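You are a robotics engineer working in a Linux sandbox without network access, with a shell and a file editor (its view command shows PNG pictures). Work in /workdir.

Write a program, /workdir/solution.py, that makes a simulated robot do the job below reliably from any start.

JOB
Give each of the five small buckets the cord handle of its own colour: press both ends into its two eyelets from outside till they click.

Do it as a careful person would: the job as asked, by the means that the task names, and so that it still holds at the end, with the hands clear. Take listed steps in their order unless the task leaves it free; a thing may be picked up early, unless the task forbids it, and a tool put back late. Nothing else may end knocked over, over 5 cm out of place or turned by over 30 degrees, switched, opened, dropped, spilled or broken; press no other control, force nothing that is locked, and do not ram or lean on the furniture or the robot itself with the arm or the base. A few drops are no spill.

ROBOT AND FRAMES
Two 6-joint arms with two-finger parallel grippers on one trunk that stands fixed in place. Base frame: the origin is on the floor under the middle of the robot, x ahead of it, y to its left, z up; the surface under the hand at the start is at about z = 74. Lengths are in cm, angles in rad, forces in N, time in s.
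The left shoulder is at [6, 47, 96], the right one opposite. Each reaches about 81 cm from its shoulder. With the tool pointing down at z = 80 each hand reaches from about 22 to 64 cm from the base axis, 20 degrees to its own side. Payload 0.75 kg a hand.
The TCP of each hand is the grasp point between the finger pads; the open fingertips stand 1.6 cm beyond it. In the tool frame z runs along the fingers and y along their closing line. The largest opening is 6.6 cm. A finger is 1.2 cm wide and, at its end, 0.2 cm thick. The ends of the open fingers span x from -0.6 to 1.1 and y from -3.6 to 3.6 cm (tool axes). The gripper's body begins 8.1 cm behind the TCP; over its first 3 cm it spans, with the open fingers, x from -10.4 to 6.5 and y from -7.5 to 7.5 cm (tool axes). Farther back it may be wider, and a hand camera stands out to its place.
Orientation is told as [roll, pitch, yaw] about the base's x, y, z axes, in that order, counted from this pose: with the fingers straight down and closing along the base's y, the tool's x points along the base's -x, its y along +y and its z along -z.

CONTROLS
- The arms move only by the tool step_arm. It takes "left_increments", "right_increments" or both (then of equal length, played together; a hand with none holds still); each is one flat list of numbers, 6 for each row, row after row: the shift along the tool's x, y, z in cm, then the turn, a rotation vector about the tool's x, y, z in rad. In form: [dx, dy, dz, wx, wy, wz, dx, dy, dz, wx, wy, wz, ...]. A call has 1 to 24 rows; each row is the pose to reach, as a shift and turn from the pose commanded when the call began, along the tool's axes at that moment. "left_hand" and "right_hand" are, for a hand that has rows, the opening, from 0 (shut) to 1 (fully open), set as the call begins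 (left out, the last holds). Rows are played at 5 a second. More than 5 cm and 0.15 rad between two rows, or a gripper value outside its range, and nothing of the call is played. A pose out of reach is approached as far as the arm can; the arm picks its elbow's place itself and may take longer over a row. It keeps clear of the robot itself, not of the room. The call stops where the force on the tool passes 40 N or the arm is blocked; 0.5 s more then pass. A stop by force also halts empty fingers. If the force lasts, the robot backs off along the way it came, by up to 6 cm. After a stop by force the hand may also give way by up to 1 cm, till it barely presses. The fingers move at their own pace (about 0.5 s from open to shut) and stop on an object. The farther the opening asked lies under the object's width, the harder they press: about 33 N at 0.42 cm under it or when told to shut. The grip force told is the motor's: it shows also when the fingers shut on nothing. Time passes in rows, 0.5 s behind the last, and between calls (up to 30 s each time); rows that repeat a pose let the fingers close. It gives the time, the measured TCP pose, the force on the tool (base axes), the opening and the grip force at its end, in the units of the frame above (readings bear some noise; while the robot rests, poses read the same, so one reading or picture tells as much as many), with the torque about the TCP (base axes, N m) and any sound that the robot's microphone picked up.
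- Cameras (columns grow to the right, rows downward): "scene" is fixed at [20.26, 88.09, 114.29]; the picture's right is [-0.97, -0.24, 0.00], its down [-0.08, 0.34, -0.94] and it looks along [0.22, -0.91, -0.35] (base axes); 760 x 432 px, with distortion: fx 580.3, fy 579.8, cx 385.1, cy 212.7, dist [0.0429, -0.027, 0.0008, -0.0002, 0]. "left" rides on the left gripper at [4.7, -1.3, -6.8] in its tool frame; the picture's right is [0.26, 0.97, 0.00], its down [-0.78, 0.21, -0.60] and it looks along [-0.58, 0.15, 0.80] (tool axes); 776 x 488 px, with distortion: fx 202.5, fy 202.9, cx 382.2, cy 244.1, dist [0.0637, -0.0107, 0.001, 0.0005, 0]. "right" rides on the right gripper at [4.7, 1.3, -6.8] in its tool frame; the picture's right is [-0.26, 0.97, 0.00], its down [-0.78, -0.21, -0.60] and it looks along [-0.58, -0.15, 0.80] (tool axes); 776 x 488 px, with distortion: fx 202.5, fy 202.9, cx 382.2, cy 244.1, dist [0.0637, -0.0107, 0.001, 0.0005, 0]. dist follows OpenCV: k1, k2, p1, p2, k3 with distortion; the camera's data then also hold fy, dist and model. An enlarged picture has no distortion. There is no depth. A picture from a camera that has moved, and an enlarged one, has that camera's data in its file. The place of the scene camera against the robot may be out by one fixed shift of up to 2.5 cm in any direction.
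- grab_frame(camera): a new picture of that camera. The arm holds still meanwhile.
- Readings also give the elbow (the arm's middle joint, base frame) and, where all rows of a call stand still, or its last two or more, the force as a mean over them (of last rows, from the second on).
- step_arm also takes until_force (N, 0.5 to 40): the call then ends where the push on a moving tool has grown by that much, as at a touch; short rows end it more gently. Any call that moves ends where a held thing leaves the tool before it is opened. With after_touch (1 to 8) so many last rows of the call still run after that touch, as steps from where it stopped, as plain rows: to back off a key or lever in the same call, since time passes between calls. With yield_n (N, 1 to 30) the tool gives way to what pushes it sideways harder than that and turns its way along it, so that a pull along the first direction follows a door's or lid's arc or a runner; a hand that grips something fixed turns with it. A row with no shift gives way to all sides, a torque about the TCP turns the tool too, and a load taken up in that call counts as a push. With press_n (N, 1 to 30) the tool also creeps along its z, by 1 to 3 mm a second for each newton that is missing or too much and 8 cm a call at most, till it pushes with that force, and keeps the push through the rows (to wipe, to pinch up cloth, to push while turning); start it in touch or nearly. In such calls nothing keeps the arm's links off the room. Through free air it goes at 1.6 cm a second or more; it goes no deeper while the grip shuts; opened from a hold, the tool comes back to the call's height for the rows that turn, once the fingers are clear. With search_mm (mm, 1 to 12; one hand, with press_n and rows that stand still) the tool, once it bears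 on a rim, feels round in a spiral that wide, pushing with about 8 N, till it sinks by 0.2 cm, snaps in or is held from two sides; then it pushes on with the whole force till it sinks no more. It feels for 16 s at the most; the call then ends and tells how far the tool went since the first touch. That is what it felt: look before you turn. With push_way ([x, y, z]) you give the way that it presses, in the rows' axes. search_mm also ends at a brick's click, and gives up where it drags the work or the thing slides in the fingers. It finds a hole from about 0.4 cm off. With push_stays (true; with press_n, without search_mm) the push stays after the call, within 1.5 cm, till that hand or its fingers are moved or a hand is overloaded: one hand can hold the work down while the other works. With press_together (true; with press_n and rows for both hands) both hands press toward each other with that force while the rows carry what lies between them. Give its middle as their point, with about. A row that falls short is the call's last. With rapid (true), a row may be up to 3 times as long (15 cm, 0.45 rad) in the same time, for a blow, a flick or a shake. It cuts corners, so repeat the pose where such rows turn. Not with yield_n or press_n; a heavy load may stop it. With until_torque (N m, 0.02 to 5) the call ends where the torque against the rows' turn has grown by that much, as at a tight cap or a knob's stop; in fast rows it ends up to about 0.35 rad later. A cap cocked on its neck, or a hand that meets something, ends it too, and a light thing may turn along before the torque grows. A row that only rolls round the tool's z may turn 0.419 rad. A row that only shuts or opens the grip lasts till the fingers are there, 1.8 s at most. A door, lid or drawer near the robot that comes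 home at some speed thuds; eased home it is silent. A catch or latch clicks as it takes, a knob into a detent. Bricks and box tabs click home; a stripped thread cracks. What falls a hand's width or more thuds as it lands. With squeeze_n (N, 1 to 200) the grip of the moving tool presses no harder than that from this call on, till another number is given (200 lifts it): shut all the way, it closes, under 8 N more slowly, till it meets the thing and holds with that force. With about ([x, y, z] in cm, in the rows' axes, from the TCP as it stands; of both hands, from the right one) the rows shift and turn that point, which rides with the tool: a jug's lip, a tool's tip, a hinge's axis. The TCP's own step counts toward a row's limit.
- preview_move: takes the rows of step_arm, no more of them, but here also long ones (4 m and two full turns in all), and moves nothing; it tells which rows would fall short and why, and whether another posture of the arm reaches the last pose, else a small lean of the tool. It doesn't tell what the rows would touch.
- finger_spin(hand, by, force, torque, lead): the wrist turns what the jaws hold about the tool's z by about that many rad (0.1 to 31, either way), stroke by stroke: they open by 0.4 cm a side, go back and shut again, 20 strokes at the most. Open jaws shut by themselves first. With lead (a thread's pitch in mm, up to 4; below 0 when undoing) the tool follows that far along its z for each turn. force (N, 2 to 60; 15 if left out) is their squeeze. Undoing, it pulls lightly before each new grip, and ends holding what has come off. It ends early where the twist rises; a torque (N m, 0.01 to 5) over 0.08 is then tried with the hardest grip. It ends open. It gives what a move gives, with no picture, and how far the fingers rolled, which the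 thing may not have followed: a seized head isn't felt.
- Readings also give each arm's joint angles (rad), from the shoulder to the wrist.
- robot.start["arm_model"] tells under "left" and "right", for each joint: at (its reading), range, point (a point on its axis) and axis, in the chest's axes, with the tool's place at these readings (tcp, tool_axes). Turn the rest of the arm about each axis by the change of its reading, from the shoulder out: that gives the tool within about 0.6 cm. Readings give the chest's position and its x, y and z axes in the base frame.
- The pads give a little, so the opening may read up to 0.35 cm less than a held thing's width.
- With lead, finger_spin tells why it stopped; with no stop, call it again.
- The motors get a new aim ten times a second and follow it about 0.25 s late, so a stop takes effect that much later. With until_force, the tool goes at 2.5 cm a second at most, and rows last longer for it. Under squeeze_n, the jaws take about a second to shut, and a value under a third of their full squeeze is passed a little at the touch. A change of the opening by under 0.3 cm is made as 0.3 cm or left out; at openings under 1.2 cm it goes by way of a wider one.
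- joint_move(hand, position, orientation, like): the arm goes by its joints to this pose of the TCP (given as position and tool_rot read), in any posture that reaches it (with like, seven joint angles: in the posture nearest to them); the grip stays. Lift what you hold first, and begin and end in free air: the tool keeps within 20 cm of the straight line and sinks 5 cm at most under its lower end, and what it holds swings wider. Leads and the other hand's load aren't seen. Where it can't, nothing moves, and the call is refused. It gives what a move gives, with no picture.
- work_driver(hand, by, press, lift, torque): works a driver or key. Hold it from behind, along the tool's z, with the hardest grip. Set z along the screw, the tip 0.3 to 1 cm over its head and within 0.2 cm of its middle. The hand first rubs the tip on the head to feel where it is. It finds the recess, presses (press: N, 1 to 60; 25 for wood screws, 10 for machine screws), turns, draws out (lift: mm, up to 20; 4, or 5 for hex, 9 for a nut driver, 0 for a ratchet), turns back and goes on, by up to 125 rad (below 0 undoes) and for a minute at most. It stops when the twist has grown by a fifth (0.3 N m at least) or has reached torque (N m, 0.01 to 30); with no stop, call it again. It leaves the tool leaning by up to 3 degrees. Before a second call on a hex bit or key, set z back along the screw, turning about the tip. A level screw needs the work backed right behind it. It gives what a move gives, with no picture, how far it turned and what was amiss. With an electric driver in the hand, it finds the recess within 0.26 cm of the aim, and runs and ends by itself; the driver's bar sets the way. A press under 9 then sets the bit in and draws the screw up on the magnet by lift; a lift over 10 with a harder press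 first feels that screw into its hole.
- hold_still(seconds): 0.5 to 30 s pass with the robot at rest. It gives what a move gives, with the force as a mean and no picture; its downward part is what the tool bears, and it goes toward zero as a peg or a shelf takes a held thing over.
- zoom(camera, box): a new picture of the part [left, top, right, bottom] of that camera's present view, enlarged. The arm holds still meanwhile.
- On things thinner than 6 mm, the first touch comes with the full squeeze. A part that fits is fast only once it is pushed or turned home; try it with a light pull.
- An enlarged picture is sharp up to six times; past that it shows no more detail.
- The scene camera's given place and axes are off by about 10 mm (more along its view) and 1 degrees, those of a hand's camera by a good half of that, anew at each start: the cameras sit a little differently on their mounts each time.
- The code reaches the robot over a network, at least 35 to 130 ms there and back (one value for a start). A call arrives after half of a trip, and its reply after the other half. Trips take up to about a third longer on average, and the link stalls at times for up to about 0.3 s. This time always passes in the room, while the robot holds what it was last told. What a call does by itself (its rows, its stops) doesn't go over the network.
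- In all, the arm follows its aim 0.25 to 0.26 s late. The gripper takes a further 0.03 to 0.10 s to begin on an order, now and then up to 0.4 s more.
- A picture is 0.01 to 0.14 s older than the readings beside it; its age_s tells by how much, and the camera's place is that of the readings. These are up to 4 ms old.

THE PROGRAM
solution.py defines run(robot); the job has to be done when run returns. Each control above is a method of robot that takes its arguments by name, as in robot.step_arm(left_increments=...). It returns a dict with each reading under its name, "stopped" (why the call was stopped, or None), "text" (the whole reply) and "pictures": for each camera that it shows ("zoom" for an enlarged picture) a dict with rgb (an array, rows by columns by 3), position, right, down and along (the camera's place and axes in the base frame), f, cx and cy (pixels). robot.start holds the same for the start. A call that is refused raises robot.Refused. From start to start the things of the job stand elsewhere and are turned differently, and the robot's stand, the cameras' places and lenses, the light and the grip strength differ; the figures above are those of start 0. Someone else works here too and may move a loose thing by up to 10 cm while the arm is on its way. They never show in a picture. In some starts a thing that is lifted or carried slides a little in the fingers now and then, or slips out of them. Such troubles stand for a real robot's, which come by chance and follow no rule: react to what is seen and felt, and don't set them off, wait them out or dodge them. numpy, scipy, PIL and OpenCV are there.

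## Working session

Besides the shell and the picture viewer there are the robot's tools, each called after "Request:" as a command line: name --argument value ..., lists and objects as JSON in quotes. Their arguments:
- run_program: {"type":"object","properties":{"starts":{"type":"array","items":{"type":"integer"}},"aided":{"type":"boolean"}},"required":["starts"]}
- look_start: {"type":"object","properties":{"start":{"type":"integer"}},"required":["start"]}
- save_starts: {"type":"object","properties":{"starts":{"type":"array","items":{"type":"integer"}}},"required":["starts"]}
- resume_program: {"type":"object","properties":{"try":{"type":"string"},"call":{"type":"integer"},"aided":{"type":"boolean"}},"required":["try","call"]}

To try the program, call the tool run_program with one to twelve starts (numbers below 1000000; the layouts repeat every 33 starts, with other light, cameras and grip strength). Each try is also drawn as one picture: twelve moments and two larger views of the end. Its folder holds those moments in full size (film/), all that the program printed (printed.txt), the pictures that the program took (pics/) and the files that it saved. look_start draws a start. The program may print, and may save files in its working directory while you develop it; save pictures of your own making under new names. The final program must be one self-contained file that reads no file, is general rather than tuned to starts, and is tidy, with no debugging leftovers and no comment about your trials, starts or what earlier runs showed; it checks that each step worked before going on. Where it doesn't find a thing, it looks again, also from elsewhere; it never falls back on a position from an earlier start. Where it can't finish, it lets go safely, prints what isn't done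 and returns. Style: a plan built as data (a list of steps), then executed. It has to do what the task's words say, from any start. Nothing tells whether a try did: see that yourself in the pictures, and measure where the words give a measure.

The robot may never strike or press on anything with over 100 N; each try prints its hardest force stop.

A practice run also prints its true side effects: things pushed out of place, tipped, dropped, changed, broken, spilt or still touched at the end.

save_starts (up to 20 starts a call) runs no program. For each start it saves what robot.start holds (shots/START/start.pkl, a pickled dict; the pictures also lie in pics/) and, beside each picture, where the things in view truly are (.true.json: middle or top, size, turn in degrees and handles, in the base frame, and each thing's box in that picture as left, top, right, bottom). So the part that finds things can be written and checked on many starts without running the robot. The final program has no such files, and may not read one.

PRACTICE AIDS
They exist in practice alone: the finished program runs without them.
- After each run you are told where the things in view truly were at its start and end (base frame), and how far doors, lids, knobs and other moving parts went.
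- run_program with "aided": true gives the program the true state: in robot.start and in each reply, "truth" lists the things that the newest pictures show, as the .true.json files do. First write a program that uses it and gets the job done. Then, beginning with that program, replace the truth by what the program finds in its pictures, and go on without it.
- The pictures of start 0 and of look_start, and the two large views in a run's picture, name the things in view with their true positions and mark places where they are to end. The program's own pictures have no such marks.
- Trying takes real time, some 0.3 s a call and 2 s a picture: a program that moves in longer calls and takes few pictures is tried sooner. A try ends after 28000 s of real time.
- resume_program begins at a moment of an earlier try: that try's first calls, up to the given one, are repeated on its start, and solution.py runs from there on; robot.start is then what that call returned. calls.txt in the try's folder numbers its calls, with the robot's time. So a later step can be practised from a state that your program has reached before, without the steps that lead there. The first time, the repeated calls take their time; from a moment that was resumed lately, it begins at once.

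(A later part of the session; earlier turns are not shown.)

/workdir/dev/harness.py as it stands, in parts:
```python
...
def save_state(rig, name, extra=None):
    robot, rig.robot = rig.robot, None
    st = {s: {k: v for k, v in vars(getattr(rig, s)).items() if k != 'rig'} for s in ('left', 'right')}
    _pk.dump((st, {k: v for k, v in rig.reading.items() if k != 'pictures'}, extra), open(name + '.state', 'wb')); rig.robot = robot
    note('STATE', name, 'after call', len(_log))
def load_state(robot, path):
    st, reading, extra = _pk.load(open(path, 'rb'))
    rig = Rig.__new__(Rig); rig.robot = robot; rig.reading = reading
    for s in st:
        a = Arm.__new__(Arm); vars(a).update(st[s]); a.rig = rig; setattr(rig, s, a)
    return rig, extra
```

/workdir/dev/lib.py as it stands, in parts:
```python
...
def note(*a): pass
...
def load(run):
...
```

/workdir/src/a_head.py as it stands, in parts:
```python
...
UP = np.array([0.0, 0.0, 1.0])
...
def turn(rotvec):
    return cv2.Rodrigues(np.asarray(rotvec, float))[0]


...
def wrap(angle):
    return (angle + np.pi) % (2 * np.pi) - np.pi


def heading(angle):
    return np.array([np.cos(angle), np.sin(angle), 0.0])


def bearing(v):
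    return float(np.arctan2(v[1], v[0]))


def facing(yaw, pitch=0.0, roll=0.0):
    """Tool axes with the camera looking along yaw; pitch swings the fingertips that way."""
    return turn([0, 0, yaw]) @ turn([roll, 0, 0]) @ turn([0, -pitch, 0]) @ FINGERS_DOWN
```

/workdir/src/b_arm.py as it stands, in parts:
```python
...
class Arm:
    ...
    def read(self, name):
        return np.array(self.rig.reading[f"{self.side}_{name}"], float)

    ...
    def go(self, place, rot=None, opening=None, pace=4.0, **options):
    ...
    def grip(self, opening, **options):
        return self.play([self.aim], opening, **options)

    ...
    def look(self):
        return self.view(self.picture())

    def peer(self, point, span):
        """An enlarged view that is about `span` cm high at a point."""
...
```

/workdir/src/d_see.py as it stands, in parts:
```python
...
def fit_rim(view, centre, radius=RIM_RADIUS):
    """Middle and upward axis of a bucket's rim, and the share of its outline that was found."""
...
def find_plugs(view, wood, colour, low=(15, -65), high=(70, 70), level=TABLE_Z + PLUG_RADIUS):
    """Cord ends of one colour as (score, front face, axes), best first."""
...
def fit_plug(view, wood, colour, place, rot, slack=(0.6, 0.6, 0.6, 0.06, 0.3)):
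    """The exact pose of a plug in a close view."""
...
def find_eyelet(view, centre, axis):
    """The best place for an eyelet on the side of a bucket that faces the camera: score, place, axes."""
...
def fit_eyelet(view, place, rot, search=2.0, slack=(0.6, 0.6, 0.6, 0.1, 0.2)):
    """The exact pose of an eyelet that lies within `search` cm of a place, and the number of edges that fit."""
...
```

```bash
cd /workdir; cat src/c_view.py src/d_see.py
```

```text
class View:
    """A picture and the camera that took it."""

    def __init__(self, picture, place, axes, hidden=None):
        self.rgb = np.asarray(picture["rgb"], np.float32)
        self.place, self.axes = place, axes
        self.focal = np.array([picture["f"], picture.get("fy", picture["f"])], float)
        self.middle = np.array([picture["cx"], picture["cy"]], float) - 0.5
        self.dist = np.array(picture.get("dist", np.zeros(5)), float)
        self.size = np.array(self.rgb.shape[1::-1])
        self.hidden = np.zeros(self.rgb.shape[:2], np.float32) if hidden is None else hidden.astype(np.float32)
        self.white = np.sqrt(blur(self.rgb, 0.6).min(2))

    def pixels(self, points):
        local = (np.asarray(points, float) - self.place) @ self.axes
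        flat = local[..., :2] / np.maximum(local[..., 2:], 1e-3)
        if self.dist.any():
            k1, k2, p1, p2, _ = self.dist
            x, y = flat[..., 0], flat[..., 1]
            r2 = np.minimum(x * x + y * y, 5.0)
            gain = 1 + k1 * r2 + k2 * r2 * r2 + 2 * (p1 * np.clip(y, -3, 3) + p2 * np.clip(x, -3, 3))
            flat = np.stack([x * gain + p2 * r2, y * gain + p1 * r2], -1)
        return flat * self.focal + self.middle

    def rays(self, pixels):
        flat = (np.asarray(pixels, float) - self.middle) / self.focal
        if self.dist.any():
            flat = cv2.undistortPoints(flat.reshape(-1, 1, 2), np.eye(3), self.dist).reshape(flat.shape)
        return unit(np.concatenate([flat, np.ones_like(flat[..., :1])], -1) @ self.axes.T)

    def on_plane(self, pixels, level, normal=UP):
        rays = self.rays(pixels)
        return self.place + rays * ((level - self.place @ normal) / (rays @ normal))[..., None]

    def shows(self, pixels, border=2):
        return ((pixels > border) & (pixels < self.size - 1 - border)).all(-1)

    def clear(self, pixels):
        return self.shows(pixels) & (sample(self.hidden, pixels) < 0.01)


def sample(image, pixels):
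    """Interpolated values of an image at an array of pixel places."""
    flat = np.clip(pixels, -1e4, 1e4).reshape(-1, 2).astype(np.float32)
    padded = np.resize(flat, (-(-len(flat) // 1024), 1024, 2))
    values = cv2.remap(image, padded, None, cv2.INTER_LINEAR, borderMode=cv2.BORDER_REPLICATE)
    return values.reshape((-1,) + image.shape[2:])[:len(flat)].reshape(pixels.shape[:-1] + image.shape[2:])


def blur(image, sigma):
    return cv2.GaussianBlur(image.astype(np.float32), (0, 0), sigma)


def across(tangents):
    return unit(np.stack([tangents[..., 1], -tangents[..., 0]], -1))


def nearest_edges(image, pixels, normals, reach):
    """Where the image falls off most steeply along each outward normal, and how steeply."""
    steps = np.arange(-reach - 1.0, reach + 1.01, 0.5)
    values = sample(image, pixels[:, None] + normals[:, None] * steps[:, None])
    fall = values[:, :-4] - values[:, 4:]
    if fall.ndim == 3:
        fall = np.linalg.norm(fall, axis=2)
    steps = steps[2:-2]
    best = (fall * (1 - 0.4 * (steps / reach) ** 2)).argmax(1)
    strength = fall[np.arange(len(best)), best]
    peak = np.maximum(fall - 0.6 * strength[:, None], 1e-9) * (np.abs(steps - steps[best, None]) < 2.1)
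    return pixels + normals * ((peak @ steps) / peak.sum(1))[:, None], strength


TABLE_Z = 74.0
RIM_HEIGHT, RIM_RADIUS, RIM_ROLL = 10.55, 6.06, 0.17
FOOT_RADIUS = 4.5
EYE_OUT, EYE_DROP, EYE_RADIUS, HOLE_RADIUS = 5.98, 1.32, 0.685, 0.254
PLUG_RADIUS, PIN_LENGTH = 0.65, 0.8
PLUG_BODY = [(0.0, 0.65), (-1.3, 0.65), (-1.93, 0.36)]
PLUG_BARB = [(0.8, 0.08), (0.46, 0.23)]
TINTS = {"green": (-0.7, 0.35), "yellow": (0.0, 0.8), "orange": (0.5, 0.4), "purple": (0.17, -0.95), "black": (-0.15, -0.33)}
FINGER_EDGE = np.array([[1.03, 1.32, -1.0], [0.505, 0.16, 1.6], [0.505, -0.005, 1.6], [-0.5, -0.005, 1.6], [-1.41, 0.247, -1.0]])
FINGER_HULL = np.array([[0.6, -0.08, 1.7], [-0.6, -0.08, 1.7], [0.6, 0.3, 1.7], [1.7, 2.6, -3.0], [1.9, 4.0, -3.2], [2.1, 5.2, -4.4],
                        [2.4, 7.5, -6.5], [2.4, -0.1, -7.5], [-3.2, 0.3, -7.0], [-3.2, 0.0, -10.0], [-3.2, 7.5, -10.0]])


def finger_outline(view, width):
    """Pixels and outward normals along the edges of both open fingers; the view is in tool axes."""
    points, tangents = [], []
    for side in (-1, 1):
        corners = (FINGER_EDGE + [0, width / 2, 0]) * [1, side, 1]
        for a, b, count in zip(corners, corners[1:], (12, 1, 5, 12)):
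            points.append(a + np.outer((np.arange(count) + 0.5) / count, b - a))
            tangents.append(np.tile(side * unit(a - b), (count, 1)))
    points, tangents = np.vstack(points), np.vstack(tangents)
    pixels = view.pixels(points)
    return points, pixels, across(view.pixels(points + 0.01 * tangents) - pixels)


def fit_mount(pictures, place, axes, width):
    """The camera's true seat on the hand, from the fingers in some pictures of one field of view."""
    view = View(pictures[0], place, axes)
    images = [blur(picture["rgb"], 0.6) for picture in pictures]
    dark = -np.sqrt(np.mean([2 * image.max(2) - image.min(2) for image in images], 0) + 10)
    scale = view.focal[0] / 200
    points, _, normals = finger_outline(view, width)
    shifts = np.mgrid[-1.8:1.8:0.12, -1.8:1.8:0.12, -1.8:1.8:0.12].reshape(3, -1).T
    pixels, soft = view.pixels(points - shifts[:, None]), blur(dark, scale)
    score = np.minimum(sample(soft, pixels - 2 * scale * normals) - sample(soft, pixels + 2 * scale * normals), 3)
    guess = np.r_[shifts[score.mean(1).argmax()], 0, 0, 0]

    def outline(x):
        view.place, view.axes = place + x[:3], turn(x[3:]) @ axes
        return finger_outline(view, width)[1:]

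    for reach in (5 * scale, 3 * scale, 2):
        pixels, normals = outline(guess)
        edges = nearest_edges(dark, pixels, normals, reach)[0] + 0.4 * normals
        fit = least_squares(lambda x: np.r_[3 * ((outline(x)[0] - edges) * normals).sum(1), x[:3], 200 * x[3:]], guess, loss="soft_l1")
        guess = fit.x
    return place + guess[:3], turn(guess[3:]) @ axes, np.mean(np.abs(fit.fun) < 3)


def finger_mask(picture, place, axes, width):
    """Where the hand's own fingers stand in its picture."""
    view = View(picture, place, axes)
    mask = np.zeros(view.rgb.shape[:2], np.uint8)
    parts = np.linspace(0, 1, 12)[:, None, None, None]
    for side in (-1, 1):
        corners = (FINGER_HULL + [0, width / 2, 0]) * [1, side, 1]
        points = (corners * parts + corners[:, None] * (1 - parts)).reshape(-1, 3)
        points = points[(points - place) @ axes[:, 2] > 0.7]
        cv2.fillConvexPoly(mask, cv2.convexHull(view.pixels(points).round().astype(np.int32)), 1)
    return mask > 0


def tint(rgb):
    """Colour without brightness: log ratios of red to green and of green to blue."""
    logs = np.log(np.asarray(rgb, np.float32) + 12)
    return logs[..., :2] - logs[..., 1:]


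def plan_grid(low, high, step, level):
    x, y = np.meshgrid(np.arange(low[0], high[0], step), np.arange(low[1], high[1], step), indexing="ij")
    return np.stack([x, y, np.full_like(x, level)], -1)


def circle(centre, radius, count=48):
    angles = np.arange(count) * 2 * np.pi / count
    outward = np.stack([np.cos(angles), np.sin(angles), 0 * angles], -1)
    return centre + radius * outward, outward


def find_rims(view, wood, low=(20, -65), high=(75, 65)):
    """Middles of the white bucket mouths in a view from above, best first."""
    step = 0.2
    grid = plan_grid(np.array(low) - 7, np.array(high) + 7, step, TABLE_Z + RIM_HEIGHT)
    pixels = view.pixels(grid)
    seen = view.clear(pixels) & (unit(view.place - grid)[..., 2] > 0.3)
    white = blur(sample(view.white, pixels), 1.0)
    grey = np.linalg.norm(tint(sample(view.rgb, pixels)) - wood - GREY, axis=-1) < 0.19
    slope = np.stack(np.gradient(white), -1) * ndimage.binary_erosion(seen, iterations=2)[..., None]
    slope *= ndimage.binary_dilation(grey, iterations=3)[..., None]
    steep = np.linalg.norm(slope, axis=-1)
    radii = RIM_RADIUS * np.array([0.88, 0.94, 1.0, 1.06, 1.12])
    votes = np.zeros((len(radii),) + white.shape, np.float32)
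    for outward in circle(0, 1, 36)[1][:, :2]:
        fall = -slope @ outward
        edge = cv2.dilate((np.clip(fall / 0.25, 0, 1) * (fall > 0.9 * steep)).astype(np.float32), np.ones((3, 3)))
        for layer, radius in zip(votes, radii):
            layer += np.roll(edge, tuple(np.round(-outward * radius / step).astype(int)), (0, 1)) / 36
    inside = cv2.blur((grey & seen).astype(np.float32), (35, 35))
    best = blur(votes.max(0), 0.7) * (inside > 0.55)
    found = []
    while best.max() > 0.5:
        cell = np.unravel_index(best.argmax(), best.shape)
        found.append((grid[cell], radii[votes[:, cell[0], cell[1]].argmax()], float(best[cell])))
        best[np.linalg.norm(grid - grid[cell], axis=-1) < 9] = 0
    return found


GREY = np.array([-0.15, -0.33])


def rim_outline(view, centre, rot, count=48):
    """Pixels and outward normals along the outside of a bucket's rolled rim."""
    ring, outward = circle(0, RIM_RADIUS - RIM_ROLL, count)
    points, tangents = centre + ring @ rot.T, np.cross(UP, outward) @ rot.T
    sideways = unit(np.cross(tangents, view.place - points))
    pixels = view.pixels(points + RIM_ROLL * sideways)
    return pixels, across(pixels - view.pixels(points + RIM_ROLL * sideways + 0.01 * tangents))


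def fit_rim(view, centre, radius=RIM_RADIUS):
    """Middle and upward axis of a bucket's rim, and the share of its outline that was found."""
    start = view.place + (centre - view.place) * RIM_RADIUS / radius
    guess = np.zeros(5)
    scale = view.focal[0] / np.linalg.norm(start - view.place)

    def outline(x):
        return rim_outline(view, start + x[:3], turn([x[3], x[4], 0]))

    for reach in (0.7 * scale, 0.4 * scale, 0.25 * scale):
        pixels, normals = outline(guess)
        edges, strength = nearest_edges(view.white, pixels, normals, max(2, round(reach)))
        edges -= 0.3 * normals
        good = view.clear(edges + 2 * normals) & view.clear(edges - 2 * normals) & (strength > 0.6)
        fit = least_squares(lambda x: np.r_[2 * ((outline(x)[0] - edges) * normals).sum(1)[good], x[:3] * 0.5, x[3:] * 10],
                            guess, loss="cauchy" if reach < 0.5 * scale else "soft_l1")
        guess = fit.x
    return start + guess[:3], turn([guess[3], guess[4], 0])[:, 2], np.sum(np.abs(fit.fun[:-5]) < 2) / len(edges)


def likeness(rgb, wood, colour):
    """How much each pixel looks like a thing of this colour, from 0 to 1."""
    offset, aim = tint(rgb) - np.float32(wood), np.float32(TINTS[colour])
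    along = offset @ aim / (aim @ aim)
    cosine = (unit(offset) @ unit(aim)).astype(np.float32)
    score = np.clip((along - 0.25) / 0.4, 0, 1) * np.clip((cosine - 0.82) / 0.1, 0, 1)
    if colour == "black":
        score *= np.clip((130 - rgb.max(-1)) / 30, 0, 1) * np.clip((1.9 - along) / 0.4, 0, 1)
    elif colour == "purple":
        score *= np.clip((along - 0.42) / 0.15, 0, 1)
    return score


def lathe(profile, count=32):
    """Points on a round solid about the x axis; the profile lists (x, radius)."""
    angles = np.arange(count) * 2 * np.pi / count
    return np.vstack([np.stack([np.full(count, x), r * np.cos(angles), r * np.sin(angles)], 1) for x, r in profile])


def silhouette(view, place, rot, solid, count):
    """Evenly spread points of a convex solid that lie on its outline, and their outward normals in the picture."""
    pixels = view.pixels(place + solid @ rot.T)
    hull = cv2.convexHull(pixels.astype(np.float32), returnPoints=False)[:, 0]
    hull = np.r_[hull, hull[0]]
    length = np.r_[0, np.cumsum(np.linalg.norm(np.diff(pixels[hull], axis=0), axis=1) + 1e-6)]
    marks = (np.arange(count) + 0.5) / count * length[-1]
    k = np.searchsorted(length, marks) - 1
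    part = ((marks - length[k]) / (length[k + 1] - length[k]))[:, None]
    return solid[hull[k]] * (1 - part) + solid[hull[k + 1]] * part, across(pixels[hull[k + 1]] - pixels[hull[k]])


def axes_along(direction, up=UP):
    x = unit(direction)
    y = unit(np.cross(up, x))
    return np.stack([x, y, np.cross(x, y)], 1)


def fit_solid(view, place, rot, edges_of, reaches, slack):
    """Moves a round solid till its outline lies on the picture's edges.

    edges_of(place, rot, reach) gives model points, normals, edge pixels and which of them count. slack is the
    expected error along the solid's x, y, z and about its y and z. Returns place, axes and the number of edges that fit.
    """
    guess, fitting = np.zeros(5), 0

    def pose(x):
        return place + rot @ x[:3], rot @ turn([0, x[3], x[4]])

    for reach in reaches:
        points, normals, edges, good = edges_of(*pose(guess), reach)

        def misfit(x):
            p, r = pose(x)
            errors = ((view.pixels(p + points @ r.T) - edges) * normals).sum(1)[good] / max(0.8, reach / 5)
            return np.r_[np.sign(errors) * np.sqrt(np.log1p(errors ** 2)), x / slack]

        fit = least_squares(misfit, guess, x_scale=slack, max_nfev=25)
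        guess, fitting = fit.x, int(np.sum(np.abs(fit.fun[:-5]) < 1.3))
    return *pose(guess), fitting


def plug_score(view, match, places, rot):
    """How well a plug fits at each of these places of its front face; match is the likeness picture."""
    middle = places.mean(0)
    rim, normals = silhouette(view, middle, rot, lathe(PLUG_BODY), 20)
    centre = np.array([-0.9, 0, 0])
    body = np.vstack([centre + (rim - centre) * 0.75, centre + (rim[::2] - centre) * 0.35])
    beside = np.linalg.norm(rim[:, 1:], axis=1) > 0.45
    around = (rim + unit(rim - centre) * 0.3)[beside]
    cord = np.array([[-2.3, 0, 0], [-2.6, 0, 0], [-2.9, 0, -0.1]])
    ahead = np.array([[1.4, 0, 0], [1.7, 0, 0], [2.0, 0, -0.1]])

    def mean(points, unseen):
        pixels = view.pixels(places[:, None] + points @ rot.T)
        return np.where(view.clear(pixels), sample(match, pixels), unseen).mean(1)

    return mean(body, 0.4) - mean(around, 0.3) + 0.15 * (mean(cord, 0.5) - mean(ahead, 0.3) - 1)


def find_plugs(view, wood, colour, low=(15, -65), high=(70, 70), level=TABLE_Z + PLUG_RADIUS):
    """Cord ends of one colour as (score, front face, axes), best first."""
    step = 0.1
    grid = plan_grid(low, high, step, level)
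    pixels = view.pixels(grid)
    match = likeness(blur(view.rgb, 0.7), wood, colour)
    seen = view.clear(pixels) & (unit(view.place - grid)[..., 2] > 0.4)
    mask = ndimage.binary_closing((sample(match, pixels) > 0.45) & seen, iterations=2)
    depth = cv2.distanceTransform(mask.astype(np.uint8), cv2.DIST_L2, 5) * step
    depth *= ndimage.maximum_filter(depth, 21) < 1.3
    depth = blur(depth, 2)
    offsets = np.mgrid[-0.6:0.61:0.15, -0.3:0.31:0.15, 0:1].reshape(3, -1).T + [0.8, 0, 0]
    found = []
    while depth.max() > 0.33 and len(found) < 12:
        spot = grid[np.unravel_index(depth.argmax(), depth.shape)]
        depth[np.abs(grid - spot).max(-1) < 1.3] = 0
        options = []
        for yaw in np.arange(24) * np.pi / 12:
            rot = turn([0, 0, yaw])
            scores = plug_score(view, match, spot + offsets @ rot.T, rot)
            options.append((float(scores.max()), spot + rot @ offsets[scores.argmax()], rot))
        found.append(max(options, key=lambda option: option[0]))
    return sorted((f for f in found if f[0] > 0.45), key=lambda f: -f[0])


def fit_plug(view, wood, colour, place, rot, slack=(0.6, 0.6, 0.6, 0.06, 0.3)):
    """The exact pose of a plug in a close view."""
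    smooth = blur(view.rgb, 0.8)
    match = blur(likeness(smooth, wood, colour), 1.0)
    scale = view.focal[0] / np.linalg.norm(place - view.place)

    def edges_of(p, r, reach):
        body, body_normals = silhouette(view, p, r, lathe(PLUG_BODY), 48)
        barb, barb_normals = silhouette(view, p, r, lathe(PLUG_BARB), 16)
        outline = view.pixels(p + body @ r.T)
        free = (((view.pixels(p + barb @ r.T)[:, None] - outline) * body_normals).sum(2).max(1) > 0.06 * scale) & (barb[:, 0] > 0.47)
        points, normals = np.vstack([body, barb[free]]), np.vstack([body_normals, barb_normals[free]])
        edges, strength = nearest_edges(match if reach > 3.5 else smooth / 40, view.pixels(p + points @ r.T), normals, reach)
        return points, normals, edges, (strength > 0.2) & view.clear(edges + 2 * normals)

    return fit_solid(view, place, rot, edges_of, (max(4, round(0.25 * scale)), max(4, round(0.12 * scale)), 4, 3, 3), np.array(slack))


def eyelet_score(view, places, rots):
    """How much the picture looks like a white washer with a dark hole at each pose (x points out of the bucket)."""
    def ring(radius, count):
        pixels = view.pixels(places[:, None] + np.einsum("...ij,kj->...ki", rots, lathe([(0, radius)], count)))
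        return sample(view.white, pixels), view.clear(pixels)

    hole, hole_seen = ring(0.12, 16)
    (inner, _), (outer, seen) = ring(0.42, 16), ring(0.57, 16)
    wall, wall_seen = ring(0.88, 16)
    face = np.minimum(inner, outer)
    over_hole = np.clip((face - hole) / (0.35 * face + 0.5), -1, 1) * (seen & hole_seen)
    over_wall = np.clip((face - wall) / (0.3 * face + 0.5), -1, 1) * (seen & wall_seen)
    return 0.55 * over_hole.mean(1) + 0.45 * over_wall.mean(1)


def find_eyelet(view, centre, axis):
    """The best place for an eyelet on the side of a bucket that faces the camera: score, place, axes."""
    outward = circle(0, 1, 360)[1]
    outward = unit(outward - np.outer(outward @ axis, axis))
    places = centre + EYE_OUT * outward - EYE_DROP * axis
    shown = (unit(view.place - places) * outward).sum(1) > 0.2
    if not shown.any():
        return 0.0, None, None
    rots = np.stack([outward, np.cross(axis, outward), np.tile(axis, (360, 1))], 2)[shown]
    lifts = np.arange(-0.6, 0.61, 0.1)
    places, rots = (places[shown] + lifts[:, None, None] * axis).reshape(-1, 3), np.tile(rots, (len(lifts), 1, 1))
    scores = eyelet_score(view, places, rots)
    return float(scores.max()), places[scores.argmax()], rots[scores.argmax()]


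def fit_eyelet(view, place, rot, search=2.0, slack=(0.6, 0.6, 0.6, 0.1, 0.2)):
    """The exact pose of an eyelet that lies within `search` cm of a place, and the number of edges that fit."""
    sight = axes_along(place - view.place, view.axes[:, 1])
    span = np.arange(-search, search + 0.01, 0.08)
    places = place + np.stack(np.meshgrid([-1.0, 0.0, 1.0], span, span), -1).reshape(-1, 3) @ sight.T
    place = places[eyelet_score(view, places, rot).argmax()]
    white = blur(view.rgb, 0.8).min(2)
    scale = view.focal[0] / np.linalg.norm(place - view.place)

    def edges_of(p, r, reach):
        rim, rim_normals = silhouette(view, p, r, lathe([(0, EYE_RADIUS)], 64), 48)
        hole, hole_normals = silhouette(view, p, r, lathe([(0, HOLE_RADIUS)]), 20)
        sharp = unit(rim @ r.T) @ unit(view.place - p) < 0.1
        points, normals = np.vstack([rim[sharp], hole]), np.vstack([rim_normals[sharp], -hole_normals])
        edges, strength = nearest_edges(white, view.pixels(p + points @ r.T), normals, reach)
        return points, normals, edges, (strength > 8) & view.clear(edges + 2 * normals) & view.clear(edges - 2 * normals)

    return fit_solid(view, place, rot, edges_of, (max(3, round(0.12 * scale)), max(3, round(0.06 * scale)), 3, 3), np.array(slack))
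```

```bash
cd /workdir; cat src/e_survey.py dev/harness.py dev/e1.py dev/mk.sh dev/lib.py dev/show.py
```

```text
SURVEY = [((40, 32, 103), 0.0, 0.45), ((42, 10, 103), 0.0, 0.45), ((37, 10, 102), 0.0, 0.0), ((42, 12, 98), -1.6, 0.0),
          ((42, 24, 98), 1.3, 0.0), ((37, 32, 102), 0.0, 0.0), ((42, 38, 98), -1.6, 0.0)]


def wood_tint(views):
    """The table's own colour in this camera."""
    grid = plan_grid((30, -40), (50, 40), 0.5, TABLE_Z)
    tints = np.vstack([tint(sample(v.rgb, v.pixels(grid)))[v.clear(v.pixels(grid))] for v in views])
    return np.median(tints[tints[:, 1] > 0.15], 0)


def survey(rig):
    sightings = []
    for arm in (rig.left, rig.right):
        arm.go([30, 40 * arm.sign, 102], facing(0))
    for arm in (rig.left, rig.right):
        shots = []
        for place, yaw, pitch in SURVEY:
            arm.go(np.array(place) * [1, arm.sign, 1], facing(yaw * arm.sign, pitch))
            shots.append((arm.picture(), arm.joints))
        *arm.mount, share = fit_mount([picture for picture, _ in shots], *arm.mount, arm.width)
        note("mount", arm.mount[0], share)
        hidden = finger_mask(shots[0][0], *arm.mount, arm.width)
        views = []
        for picture, joints in shots:
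            place, rot = arm.pose_at(joints)
            views.append(View(picture, place + rot @ arm.mount[0], rot @ arm.mount[1], hidden))
        arm.wood = wood_tint(views)
        for view, (_, joints) in zip(views, shots):
            place, rot = arm.pose_at(joints)
            for centre, radius, _ in find_rims(view, arm.wood):
                centre, axis, share = fit_rim(view, centre, radius)
                note("rim", centre, axis, share)
                if share > 0.65:
                    sightings.append((arm, joints, rot.T @ (centre - place), rot.T @ axis, centre))
        arm.go([30, 40 * arm.sign, 102], facing(0))
    seen = np.array([s[4] for s in sightings])
    groups = fcluster(linkage(seen[:, :2], "average"), 7, "distance") - 1
    count = groups.max() + 1

    def misfit(x):
        for k, arm in enumerate((rig.left, rig.right)):
            arm.bias, arm.shift = x[9 * k:9 * k + 6], x[9 * k + 6:9 * k + 9]
        errors = [x[:18] / np.tile([0.03, 0.03, 0.03, 0.05, 0.05, 0.08, 0.3, 0.3, 0.3], 2)]
        for (arm, joints, centre, axis, _), group in zip(sightings, groups):
            place, rot = arm.pose_at(joints)
            spread = 0.2 + 0.01 * np.linalg.norm(centre)
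            errors += [(place + rot @ centre - np.r_[x[18 + 2 * group:20 + 2 * group], TABLE_Z + RIM_HEIGHT]) / spread, (rot @ axis)[:2] / 0.04]
        return np.concatenate(errors)

    fit = least_squares(misfit, np.r_[np.zeros(18), np.ravel([seen[groups == g, :2].mean(0) for g in range(count)])], loss="soft_l1")
    misfit(fit.x)
    note("calibration", fit.x[:18].reshape(2, 9), np.sqrt(np.mean(fit.fun ** 2)), np.bincount(groups), fit.x[18:].reshape(-1, 2))
    return fit.x[18:].reshape(-1, 2)


# ---- development harness (not part of the final program) ----
import pickle as _pk, os as _os, traceback as _tb, time as _tm
np.set_printoptions(suppress=True, linewidth=200, precision=3)
_log = []
_logf = [None]
def note(*a):
    if _logf[0] is None: _logf[0] = open('log.txt', 'w')
    print(f'[{len(_log)}]', *a, file=_logf[0], flush=True)
class _Spy:
    def __init__(s, robot):
        s._r = robot; s.start = robot.start; s.Refused = robot.Refused
    def __getattr__(s, name):
        f = getattr(s._r, name)
        def call(**k):
            r = f(**k)
            e = {a: b for a, b in r.items() if a != 'pictures'}
            e['call'] = name; e['args'] = k
            for c, p in r.get('pictures', {}).items():
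                e['pic'] = {a: b for a, b in p.items() if a != 'rgb'}
                e['npic'] = sum('pic' in x for x in _log)
            _log.append(e)
            return r
        return call
def run(robot):
    try:
        _main(_Spy(robot))
    except Exception:
        note(_tb.format_exc()); print(_tb.format_exc()[-600:])
    finally:
        _pk.dump(dict(start={a: b for a, b in robot.start.items() if a != 'pictures'}, log=_log), open('log.pkl', 'wb'))
def save_state(rig, name, extra=None):
    robot, rig.robot = rig.robot, None
    st = {s: {k: v for k, v in vars(getattr(rig, s)).items() if k != 'rig'} for s in ('left', 'right')}
    _pk.dump((st, {k: v for k, v in rig.reading.items() if k != 'pictures'}, extra), open(name + '.state', 'wb')); rig.robot = robot
    note('STATE', name, 'after call', len(_log))
def load_state(robot, path):
    st, reading, extra = _pk.load(open(path, 'rb'))
    rig = Rig.__new__(Rig); rig.robot = robot; rig.reading = reading
    for s in st:
        a = Arm.__new__(Arm); vars(a).update(st[s]); a.rig = rig; setattr(rig, s, a)
    return rig, extra
def _main(robot):
    rig=Rig(robot); L,R=rig.left,rig.right
    B=survey(rig); save_state(rig,'s1',B)
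    b=np.r_[B[np.argmin(np.linalg.norm(B-[51.5,3],axis=1))],84.55]
    R.go(b+[-12,0,10],facing(0,.3)); v=R.peer(b,18); b,ax,sh=fit_rim(v,b); sc,e,Q=find_eyelet(v,b,UP); note('bucket',b,ax,sh,sc,bearing(Q[:,0]))
    ang=bearing(Q[:,0])+0.45; g=b+5.6*heading(ang)-[0,0,1.2]; rot=facing(ang-np.pi/2,0.2,0.12)
    R.go(g-5*rot[:,2],rot,4.0); v=R.look(); b2,ax,sh=fit_rim(v,b); note('again',b2,ax,sh); g=g+b2-b
    R.go(g,rot); R.grip(0); note(R.width); R.look()
    p,r=R.pose; Z=turn([0,0,wrap(-np.pi/2-bearing(Q[:,0]))]); c=np.array([41.5,3,b2[2]])
    R.go(p+[0,0,2.5],r); R.go(c+Z@(p-b2)+[0,0,2.5],Z@r); R.look(); R.go(c+Z@(p-b2),Z@r); R.look()
    # plug
    p=np.array([35,21,74.65]); rot=facing(1.4)
    L.go(p+[0,0,16],rot); L.go(p+[0,0,4.5]+2*heading(1.4),rot,3.2); v=L.peer(p,6)
    F=find_plugs(v,L.wood,'orange',p[:2]-3,p[:2]+3); note(F); q,Q,n=fit_plug(v,L.wood,'orange',*F[0][1:]); note('plug',q,Q[:,0],n)
    rot=facing(bearing(Q[:,0])); mid=q-.7*Q[:,0]
    L.go(mid+[0,0,2.2],rot); v=L.peer(q,4); q,Q,n=fit_plug(v,L.wood,'orange',q,Q); note('plug',q,Q[:,0],n); mid=q-.7*Q[:,0]
    L.go(mid+[0,0,.85],rot); v=L.peer(q,4); q,Q,n=fit_plug(v,L.wood,'orange',q,Q); p,r=L.pose; note('plug',q,Q[:,0],n,'in hand',r.T@(q-p),r.T@Q[:,0])
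    L.grip(0); note(L.width,L.read('gripper_force')); L.peer(q,4); held=r.T@(q-p)
    L.go(mid+[0,0,12],rot); L.go([41.5,14,85],facing(-1.57)); L.look(); robot.grab_frame(camera='scene')
    e=c+[0,6,-1.3]; v=L.peer(e,5); e,Q,n=fit_eyelet(v,e,turn([0,0,1.57])); note('eye',e,Q[:,0],n)
    save_state(rig,'s2',(e,Q,held))
    for d in (1.5,.5):
        rot=facing(bearing(-Q[:,0])); L.go(e+Q[:,0]*(d+.8)-rot@(held*[1,0,1]),rot); v=L.peer(e,4); e,Q,n=fit_eyelet(v,e,Q,.8); p,r=L.pose; note('eye',e,Q[:,0],n,r.T@(e-p))
    save_state(rig,'s3',(e,Q,held))
#!/bin/bash
cd /workdir; cat src/*.py dev/harness.py "$@" > solution.py; python3 -c "import ast;ast.parse(open('/workdir/solution.py').read())"
import pickle,glob,json,os,sys
src=''.join(open(f).read() for f in sorted(glob.glob('/workdir/src/*.py')))
exec(compile(src,'SRC','exec'))
np.set_printoptions(suppress=True,linewidth=200,precision=3)
def note(*a): pass
class FR:
    def __init__(s,start): s.start=start
def load(run):
    run=run if run.startswith('/') else '/workdir/runs/'+run
    d=pickle.load(open(run+'/log.pkl','rb'))
    fs=[f for f in sorted(glob.glob(run+'/pics/*.png'),key=lambda f:int(os.path.basename(f).split('_')[0]))]
    es=[e for e in d['log'] if 'pic' in e]
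    fs=fs[len(fs)-len(es):]
    last=d['start']
    for i,e in enumerate(d['log']):
        e['i']=i+1
        if 'left_position' in e: last=e
        if 'pic' in e: e['file']=fs[e['npic']]; e['read']=last
    d['pics']=es
    return d
def rgb(e): return cv2.imread(e['file'])[...,::-1].copy()
def plot(series,name='/workdir/dev/m.jpg',n=3,w=420,h=300):
    ims=[]
    for title,sets in series:
        im=np.full((h,w,3),255,np.uint8)
        X=np.concatenate([np.array(s[0],float) for s in sets]);Y=np.concatenate([np.array(s[1],float) for s in sets])
        x0,x1,y0,y1=X.min(),X.max()+1e-9,Y.min(),Y.max()+1e-9
        f=lambda x,y:(int(10+(x-x0)/(x1-x0)*(w-20)),int(h-10-(y-y0)/(y1-y0)*(h-40)))
        cv2.line(im,f(x0,0),f(x1,0),(200,200,200));cv2.line(im,f(0,y0),f(0,y1),(200,200,200))
        for k,s in enumerate(sets):
            for x,y in zip(*s): cv2.circle(im,f(x,y),2,[(0,0,255),(0,150,0),(255,0,0),(0,150,255),(200,0,200),(0,0,0)][k%6],-1)
        cv2.putText(im,f'{title} x[{x0:.3g},{x1:.3g}] y[{y0:.3g},{y1:.3g}]',(3,15),0,.45,(0,0,0))
        cv2.rectangle(im,(0,0),(w-1,h-1),(0,0,0)); ims.append(im)
    while len(ims)%n: ims.append(ims[0]*0)
    cv2.imwrite(name,np.vstack([np.hstack(ims[i:i+n]) for i in range(0,len(ims),n)]))
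def tile(ims,n=2,w=776,h=None,name='/workdir/dev/m.jpg',labels=None):
    h=h or int(w*488/776); out=[]
    for k,im in enumerate(ims):
        if im.ndim==2: im=np.dstack([im]*3)
        s=min(w/im.shape[1],h/im.shape[0]); im=cv2.resize(im.astype(np.uint8),None,fx=s,fy=s,interpolation=cv2.INTER_AREA)[:h,:w]
        o=np.zeros((h,w,3),np.uint8); o[:im.shape[0],:im.shape[1]]=im[...,::-1]
        if labels: cv2.putText(o,str(labels[k]),(4,14),0,0.45,(0,0,0),3); cv2.putText(o,str(labels[k]),(4,14),0,0.45,(255,255,255),1)
        out.append(o)
    while len(out)%n: out.append(out[0]*0)
    cv2.imwrite(name,np.vstack([np.hstack(out[i:i+n]) for i in range(0,len(out),n)]),[1,92])
def toolpose(e,side):
    r=e['read'] if 'read' in e else e
    return np.array(r[side+'_position']),Rotation.from_euler('xyz',r[side+'_tool_rot']).as_matrix()@FINGERS_DOWN
def mount0(e,side):
    t,R=toolpose(e,side); p=e['pic']
    return R.T@(p['position']-t), turn(turn_of(R.T@np.array([p['right'],p['down'],p['along']]).T))
def dots(im,uv,c=(0,255,255),r=1):
    for u in np.asarray(uv).reshape(-1,2):
        if np.isfinite(u).all() and abs(u).max()<5000: cv2.circle(im,tuple(u.round().astype(int)),r,c,-1)
def truth0(n,name='cord end'):
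    T={}
    for c in ('scene','left','right'):
        for t in json.load(open(f'/workdir/shots/{n%33}/pics/000_{c}.true.json'))['things']:
            if t['name']==name: T[tuple(t['centre'])]=t
    return list(T.values())
class Replay:
    def __init__(s,run,n):
        s.d=load(run); s.start=dict(s.d['start'],pictures=pickle.load(open(f'/workdir/shots/{n%33}/start.pkl','rb'))['pictures']); s.i=0
    def __getattr__(s,name):
        def call(**k):
            e=s.d['log'][s.i]; s.i+=1; assert e['call']==name,(s.i,name,e['call'])
            if 'pic' in e: e=dict(e,pictures={'zoom' if name=='zoom' else k['camera']:dict(e['pic'],rgb=rgb(e))})
            return e
        return call
def state(path):
    st,reading,extra=pickle.load(open(path if path[0]=='/' else '/workdir/runs/'+path,'rb'))
    rig=Rig.__new__(Rig); rig.reading=reading
    for s in st:
        a=Arm.__new__(Arm); vars(a).update(st[s]); a.rig=rig; setattr(rig,s,a)
    return rig,extra
def viewof(rig,e):
    rig.reading=e['read']; a=getattr(rig,e['args']['camera']); return a.view(dict(e['pic'],rgb=rgb(e))),a
from lib import *
run=sorted(glob.glob('/workdir/runs/'+sys.argv[1]+'*'))[0]
d=load(run); P=d['pics']; n=int(sys.argv[2]); w=int(sys.argv[3]); sel=sys.argv[4:]
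Q=[]
for s in sel:
    a,b=(s.split('-')+[s])[:2]; Q+=[e for e in P if int(a)<=e['i']<=int(b)]
tile([rgb(e) for e in Q],n,w,labels=[f"{e['i']} {e['args']['camera']}" for e in Q])
```

View /workdir/start0/pics/000_scene.png

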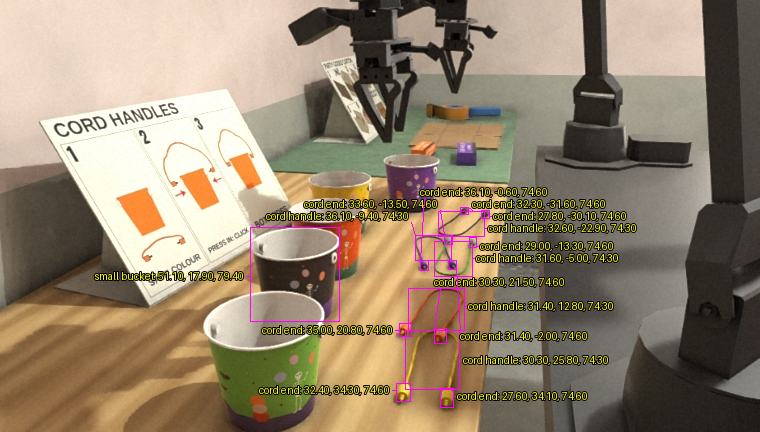

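```bash
cd /workdir; cat runs/009_start0/log.txt | tail -30; ls runs/009_start0; cat runs/009_start0/printed.txt | tail; python3 - <<'E'
import json
d=json.load(open('shots/0/pics/000_scene.true.json'))
print(d.keys())
for t in d['things']: print({k:v for k,v in t.items() if k!='box'})
E
```

```text
[31] rim [ 53.745 -16.052  83.845] [ 0.053 -0.054  0.997] 1.0
[31] rim [51.978 17.632 85.767] [ 0.053 -0.054  0.997] 1.0
[31] rim [48.613 38.194 87.08 ] [ 0.053 -0.047  0.997] 1.0
[31] rim [51.396  3.004 84.929] [ 0.055 -0.064  0.996] 0.5625
[31] rim [ 42.799 -33.374  84.105] [ 0.05  -0.055  0.997] 1.0
[31] rim [ 54.858 -16.522  84.315] [ 0.048 -0.05   0.998] 0.5833333333333334
[31] rim [ 43.567 -32.94   84.443] [ 0.038 -0.062  0.997] 0.9791666666666666
[31] rim [ 44.361 -32.577  84.999] [ 0.027 -0.08   0.996] 0.8958333333333334
[31] rim [54.467  3.176 87.411] [ 0.016 -0.076  0.997] 1.0
[32] go right [ 30. -40. 102.] err [ 0.08 -0.01  0.33] F [ 3.7 -0.1  0.6] w 6.59
[32] calibration [[-0.011  0.     0.006  0.029  0.005 -0.001  0.032 -0.018  0.013]
 [ 0.027  0.006  0.004 -0.072 -0.018 -0.039 -0.032  0.018  0.026]] 0.29842178759795696 [7 6 6 8 7] [[ 55.203 -15.86 ]
 [ 44.627 -33.708]
 [ 45.998  38.388]
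 [ 50.932  17.801]
 [ 51.476   2.946]]
[32] STATE s1 after call 32
[33] go right [39.5  2.9 94.6] err [-0.28  0.01 -0.57] F [-4.4 -7.  -1.1] w 6.59
[34] bucket [51.542  2.958 84.401] [0.002 0.001 1.   ] 0.875 0.9828548431396484 -3.0717794835100207
[34] Traceback (most recent call last):
  File "solution.py", line 693, in run
    _main(_Spy(robot))
    ~~~~~^^^^^^^^^^^^^
  File "solution.py", line 715, in _main
    R.go(g-5*rot[:,2],rot,4.0); v=R.look(); b2,ax,sh=fit_rim(v,b); note('again',b2,ax,sh); g=g+b2-b
    ~~~~^^^^^^^^^^^^^^^^^^^^^^
  File "solution.py", line 178, in go
    raise Trouble(f"the {self.side} hand cannot reach {place.round(1)}")
<run_path>.Trouble: the right hand cannot reach [47.7 -0.4 88.1]

calls.txt
film
film.png
log.pkl
log.txt
pics
printed.txt
s1.state
solution.py
  File "solution.py", line 693, in run
    _main(_Spy(robot))
    ~~~~~^^^^^^^^^^^^^
  File "solution.py", line 715, in _main
    R.go(g-5*rot[:,2],rot,4.0); v=R.look(); b2,ax,sh=fit_rim(v,b); note('again',b2,ax,sh); g=g+b2-b
    ~~~~^^^^^^^^^^^^^^^^^^^^^^
  File "solution.py", line 178, in go
    raise Trouble(f"the {self.side} hand cannot reach {place.round(1)}")
<run_path>.Trouble: the right hand cannot reach [47.7 -0.4 88.1]

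dict_keys(['time_s', 'things'])
{'name': 'cord handle', 'centre': [31.6, -5.0, 74.3], 'corners': [[29.1, -12.0, 74.6], [33.7, -12.2, 74.6], [33.6, 0.4, 74.2], [30.0, 0.6, 74.2]], 'top_z': 74.6}
{'name': 'cord end', 'centre': [29.0, -13.3, 74.6], 'size': [1.3, 1.3, 2.7], 'yaw': -2.0, 'tilt': 90, 'foot_top_z': [73.9, 75.3]}
{'name': 'cord end', 'centre': [33.6, -13.5, 74.6], 'size': [1.3, 1.3, 2.7], 'yaw': 178.0, 'tilt': 90, 'foot_top_z': [73.9, 75.3]}
{'name': 'cord handle', 'centre': [32.6, -22.9, 74.3], 'corners': [[28.2, -29.0, 74.6], [32.7, -30.4, 74.6], [36.0, -18.2, 74.2], [32.6, -17.1, 74.2]], 'top_z': 74.6}
{'name': 'cord end', 'centre': [27.8, -30.1, 74.6], 'size': [1.3, 1.3, 2.7], 'yaw': -16.0, 'tilt': 90, 'foot_top_z': [74.0, 75.3]}
{'name': 'cord end', 'centre': [32.3, -31.6, 74.6], 'size': [1.3, 1.3, 2.7], 'yaw': 160.0, 'tilt': 90, 'foot_top_z': [74.0, 75.3]}
{'name': 'cord handle', 'centre': [31.4, 12.8, 74.3], 'corners': [[28.9, 7.6, 74.2], [32.4, 7.1, 74.2], [34.8, 19.5, 74.6], [30.1, 20.2, 74.6]], 'top_z': 74.6}
{'name': 'cord end', 'centre': [30.3, 21.5, 74.6], 'size': [1.3, 1.3, 2.7], 'yaw': -6.0, 'tilt': 90, 'foot_top_z': [74.0, 75.3]}
{'name': 'cord end', 'centre': [35.0, 20.8, 74.6], 'size': [1.3, 1.3, 2.7], 'yaw': 169.0, 'tilt': 90, 'foot_top_z': [74.0, 75.3]}
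{'name': 'cord handle', 'centre': [30.3, 25.8, 74.3], 'corners': [[27.7, 32.9, 74.6], [28.6, 20.3, 74.2], [32.2, 20.4, 74.2], [32.5, 33.0, 74.6]], 'top_z': 74.6}
{'name': 'cord end', 'centre': [27.6, 34.1, 74.6], 'size': [1.3, 1.3, 2.7], 'yaw': 4.0, 'tilt': 90, 'foot_top_z': [74.0, 75.3]}
{'name': 'cord end', 'centre': [32.4, 34.3, 74.6], 'size': [1.3, 1.3, 2.7], 'yaw': 179.0, 'tilt': 90, 'foot_top_z': [74.0, 75.3]}
{'name': 'cord handle', 'centre': [36.1, -9.4, 74.3], 'corners': [[31.8, -3.2, 74.6], [35.9, -15.2, 74.2], [39.3, -14.2, 74.2], [36.4, -1.8, 74.6]], 'top_z': 74.6}
{'name': 'cord end', 'centre': [31.4, -2.0, 74.6], 'size': [1.3, 1.3, 2.7], 'yaw': 18.0, 'tilt': 90, 'foot_top_z': [74.0, 75.3]}
{'name': 'cord end', 'centre': [36.1, -0.6, 74.6], 'size': [1.3, 1.3, 2.7], 'yaw': -166.0, 'tilt': 90, 'foot_top_z': [74.0, 75.3]}
{'name': 'small bucket', 'centre': [51.1, 17.9, 79.4], 'size': [11.8, 12.0, 10.7], 'yaw': -99.0, 'tilt': 0, 'foot_top_z': [74.0, 84.7]}
```

```bash
cd /workdir; cat > dev/e2.py <<'E'
def _main(robot):
    rig,B=load_state(robot,'/workdir/runs/009_start0/s1.state'); L,R=rig.left,rig.right
    # plug
    p=np.array([35,21,74.65]); rot=facing(1.4)
    L.go(p+[0,0,16],rot); L.go(p+[0,0,4.5]+2*heading(1.4),rot,3.2); v=L.peer(p,6)
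    F=find_plugs(v,L.wood,'orange',p[:2]-3,p[:2]+3); note(F); q,Q,n=fit_plug(v,L.wood,'orange',*F[0][1:]); note('plug',q,Q[:,0],n)
    rot=facing(bearing(Q[:,0]),0.15); mid=q-.7*Q[:,0]
    L.go(mid-2.4*rot[:,2],rot); v=L.peer(q,4); q,Q,n=fit_plug(v,L.wood,'orange',q,Q); note('plug',q,Q[:,0],n); mid=q-.7*Q[:,0]
    L.go(mid-.9*rot[:,2],rot); v=L.peer(q,4); q,Q,n=fit_plug(v,L.wood,'orange',q,Q); p,r=L.pose; note('plug',q,Q[:,0],n,'in hand',r.T@(q-p),r.T@Q[:,0])
    L.grip(0); note(L.width,L.read('gripper_force')); L.peer(q,4); held=r.T@(q-p)
    for h in (6,12,20,28):
        L.go(mid+[0,0,h],rot); robot.grab_frame(camera='scene')
    p,r=L.pose; L.peer(p+r@held,4)
    L.go([35,25,100],facing(-1.57,.15)); robot.grab_frame(camera='scene')
    L.go([35,25,88],facing(-1.57,.15)); robot.grab_frame(camera='scene'); L.look()
    save_state(rig,'s2',(B,held))
    b=np.r_[B[np.argmin(np.linalg.norm(B-[51.5,3],axis=1))],84.55]
    R.go(b+[-12,0,10],facing(0,.3)); v=R.peer(b,18); b,ax,sh=fit_rim(v,b); sc,e,Q=find_eyelet(v,b,UP); note('bucket',b,ax,sh,sc,bearing(Q[:,0]))
    ang=bearing(Q[:,0]); g=b+5.45*heading(ang)-[0,0,0.8]; rot=facing(ang-np.pi/2,0.5)
    R.go(g-5*rot[:,2],rot,4.0); v=R.look(); b2,ax,sh=fit_rim(v,b); note('again',b2,ax,sh); g=b2+5.45*heading(ang)-[0,0,1.32]-0.3*rot[:,2]
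    R.go(g,rot); R.peer(g,6); R.grip(0); note(R.width); R.peer(g,6)
    p,r=R.pose; Z=turn([0,0,wrap(-np.pi/2-ang)]); c=np.array([35,0,b2[2]+2.5])
    R.go(p+[0,0,2.5],r); R.go(p+[-6,0,2.5],r); R.go(c+Z@(p-b2),Z@r); v=R.look(); robot.grab_frame(camera='scene'); note('carried',fit_rim(v,c))
    e=c+[0,6,-1.3]
    L.go(e+[0,7,1],facing(-1.57,.15)); L.look(); v=L.peer(e,5); e,Q,n=fit_eyelet(v,e,turn([0,0,1.57])); note('eye',e,Q[:,0],n)
    save_state(rig,'s3',(e,Q,held))
    for d in (1.5,.5):
        rot=facing(bearing(-Q[:,0]),.15); L.go(e+Q[:,0]*(d+.8)-rot@(held*[1,0,1]),rot); v=L.peer(e,4); e,Q,n=fit_eyelet(v,e,Q,.8); p,r=L.pose; note('eye',e,Q[:,0],n,r.T@(e-p))
    robot.grab_frame(camera='scene')
    save_state(rig,'s4',(e,Q,held))
E
dev/mk.sh dev/e2.py; cat runs/009_start0/calls.txt | tail -4 | cut -c1-150
```

```text
31 49.0 s grab_frame
32 55.0 s step_arm
33 59.6 s step_arm
34 59.8 s zoom
```

Request:
resume_program --try "009_start0" --call 32

```text
start 0: the program ran to its end; ended at 95 s after 44 calls; force stops 0; side effects: treat orange is still touched; cord orange b is still touched; picture: runs/010_start0/film.png
truly, at the start (base frame, cm): cord handle middle [31.6, -5.0, 74.3]; cord end middle [29.0, -13.3, 74.6], turned -2.0 degrees; cord end middle [33.6, -13.5, 74.6], turned 178.0 degrees; cord handle middle [32.6, -22.9, 74.3]; cord end middle [27.8, -30.1, 74.6], turned -16.0 degrees; cord end middle [32.3, -31.6, 74.6], turned 160.0 degrees; cord handle middle [31.4, 12.8, 74.3]; cord end middle [30.3, 21.5, 74.6], turned -6.0 degrees; cord end middle [35.0, 20.8, 74.6], turned 169.0 degrees; cord handle middle [30.3, 25.8, 74.3]; cord end middle [27.6, 34.1, 74.6], turned 4.0 degrees; cord end middle [32.4, 34.3, 74.6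], turned 179.0 degrees; cord handle middle [36.1, -9.4, 74.3]; cord end middle [31.4, -2.0, 74.6], turned 18.0 degrees; cord end middle [36.1, -0.6, 74.6], turned -166.0 degrees; small bucket middle [51.1, 17.9, 79.4], turned -99.0 degrees
truly, at the end (base frame, cm): cord handle middle [31.6, -5.0, 74.3]; cord end middle [29.0, -13.3, 74.6], turned -2.0 degrees; cord end middle [33.6, -13.5, 74.6], turned 178.0 degrees; cord handle middle [32.6, -22.9, 74.3]; cord end middle [27.8, -30.1, 74.6], turned -16.0 degrees; cord end middle [32.3, -31.6, 74.6], turned 160.0 degrees; cord handle middle [37.8, 16.1, 78.0]; cord end middle [29.8, 21.9, 74.6], turned 107.0 degrees; cord end middle [38.4, 7.1, 86.8], turned 0.0 degrees; cord handle middle [30.3, 25.8, 74.3]; cord end middle [27.6, 34.1, 74.6], turned 3.0 degrees; cord end middle [32.4, 34.3, 74.6], turned 180.0 degrees; cord handle middle [36.1, -9.4, 74.3]; cord end middle [31.4, -2.0, 74.6], turned 18.0 degrees; cord end middle [36.1, -0.6, 74.6], turned -166.0 degrees; small bucket middle [35.6, 0.3, 82.4], turned 0.0 degrees
```

```bash
cd /workdir; cat runs/010_start0/log.txt; cd dev; python3 show.py 010 4 480 1-200
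```

```text
[1] go left [35.  21.  90.6] err [-0.11  0.   -0.17] F [-2.7  2.6  0.6] w 6.59
[2] go left [35.3 23.  79.2] err [ 0.04 -0.37  0.02] F [ 0.6 -0.5  1.5] w 3.2
[3] [(0.8502269983291626, array([35.085, 21.863, 74.65 ]), array([[ 0.259, -0.966,  0.   ],
       [ 0.966,  0.259,  0.   ],
       [ 0.   ,  0.   ,  1.   ]]))]
[3] plug [34.899 21.729 74.489] [ 0.13   0.991 -0.02 ] 46
[4] go left [34.8 20.7 76.9] err [ 0.13 -0.15 -0.19] F [-2.3  1.8  0.9] w 3.2
[5] plug [34.861 21.825 74.343] [0.137 0.99  0.017] 49
[6] go left [34.7 21.  75.2] err [ 0.09 -0.28  0.35] F [-2.9 -0.1 17.3] w 3.28
[7] plug [34.869 21.84  74.39 ] [0.135 0.991 0.025] 47 in hand [-0.933  0.129  1.333] [-0.992 -0.002  0.123]
[8] 1.12 32.7
[10] go left [34.8 21.1 80.3] err [ 0.21  0.06 -0.25] F [-0.4 -0.3 -1.3] w 1.12
[12] go left [34.8 21.1 86.3] err [ 0.01  0.14 -0.07] F [ 0.2  0.7 -2.7] w 1.12
[14] go left [34.8 21.1 94.3] err [-0.15  0.1   0.14] F [ 0.6  0.  -1.9] w 1.12
[16] go left [ 34.8  21.1 102.3] err [-0.14  0.08  0.05] F [ 1.4 -1.1 -2. ] w 1.12
[19] go left [ 35.  25. 100.] err [-0.06  0.    0.15] F [ 3.1 -2.3  0.5] w 1.12
[21] go left [35. 25. 88.] err [-0.01  0.1  -0.09] F [ 0.4 -0.6  1.5] w 1.12
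[23] STATE s2 after call 23
[24] go right [39.5  2.9 94.6] err [-0.04 -0.04 -0.57] F [-3.7 -6.6 -2.1] w 6.59
[25] bucket [51.47   2.845 84.283] [0.002 0.004 1.   ] 0.8333333333333334 0.9751936197280884 -3.0717794835100207
[26] go right [46.2  0.1 87.9] err [-0.13  0.06 -0.93] F [6.6 5.3 0.1] w 4.0
[27] again [51.25   3.138 84.486] [ 0.    -0.009  1.   ] 0.5625
[28] go right [45.8  2.6 83.4] err [-0.28 -0.   -0.17] F [-4.7 -5.4  0.8] w 4.0
[30] 0.9
[32] go right [45.7  2.7 85.7] err [-0.03 -0.13 -0.84] F [ 0.5  0.8 -2.4] w 0.9
[33] go right [39.7  2.7 85.7] err [-0.03 -0.01 -0.19] F [ 5.   5.5 -1.9] w 0.9
[34] go right [35.  -5.6 85.7] err [0.14 0.19 0.41] F [-5.8 -4.6 -0.4] w 0.9
[36] carried (array([35.13 ,  0.045, 87.469]), array([ 0.001, -0.03 ,  1.   ]), np.float64(0.3958333333333333))
[37] go left [35.  13.  86.7] err [-0.08  0.2  -0.29] F [-2.5  2.5  0.2] w 1.12
[39] eye [37.178  4.546 86.741] [0.001 1.    0.   ] 1
[39] STATE s3 after call 39
[40] go left [37.2  8.  87.9] err [ 0.04  0.03 -0.31] F [-2.6  3.8  0.4] w 1.12
[41] eye [38.042  4.732 86.7  ] [ 0.063  0.998 -0.006] 3 [-3.092  0.835  1.373]
[42] go left [38.2  7.1 87.9] err [ 0.03 -0.02 -0.24] F [-3.6  3.8  0.5] w 1.12
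[43] eye [38.863  3.936 86.397] [ 0.205  0.979 -0.023] 5 [-2.937  0.816  1.686]
[44] STATE s4 after call 44
```

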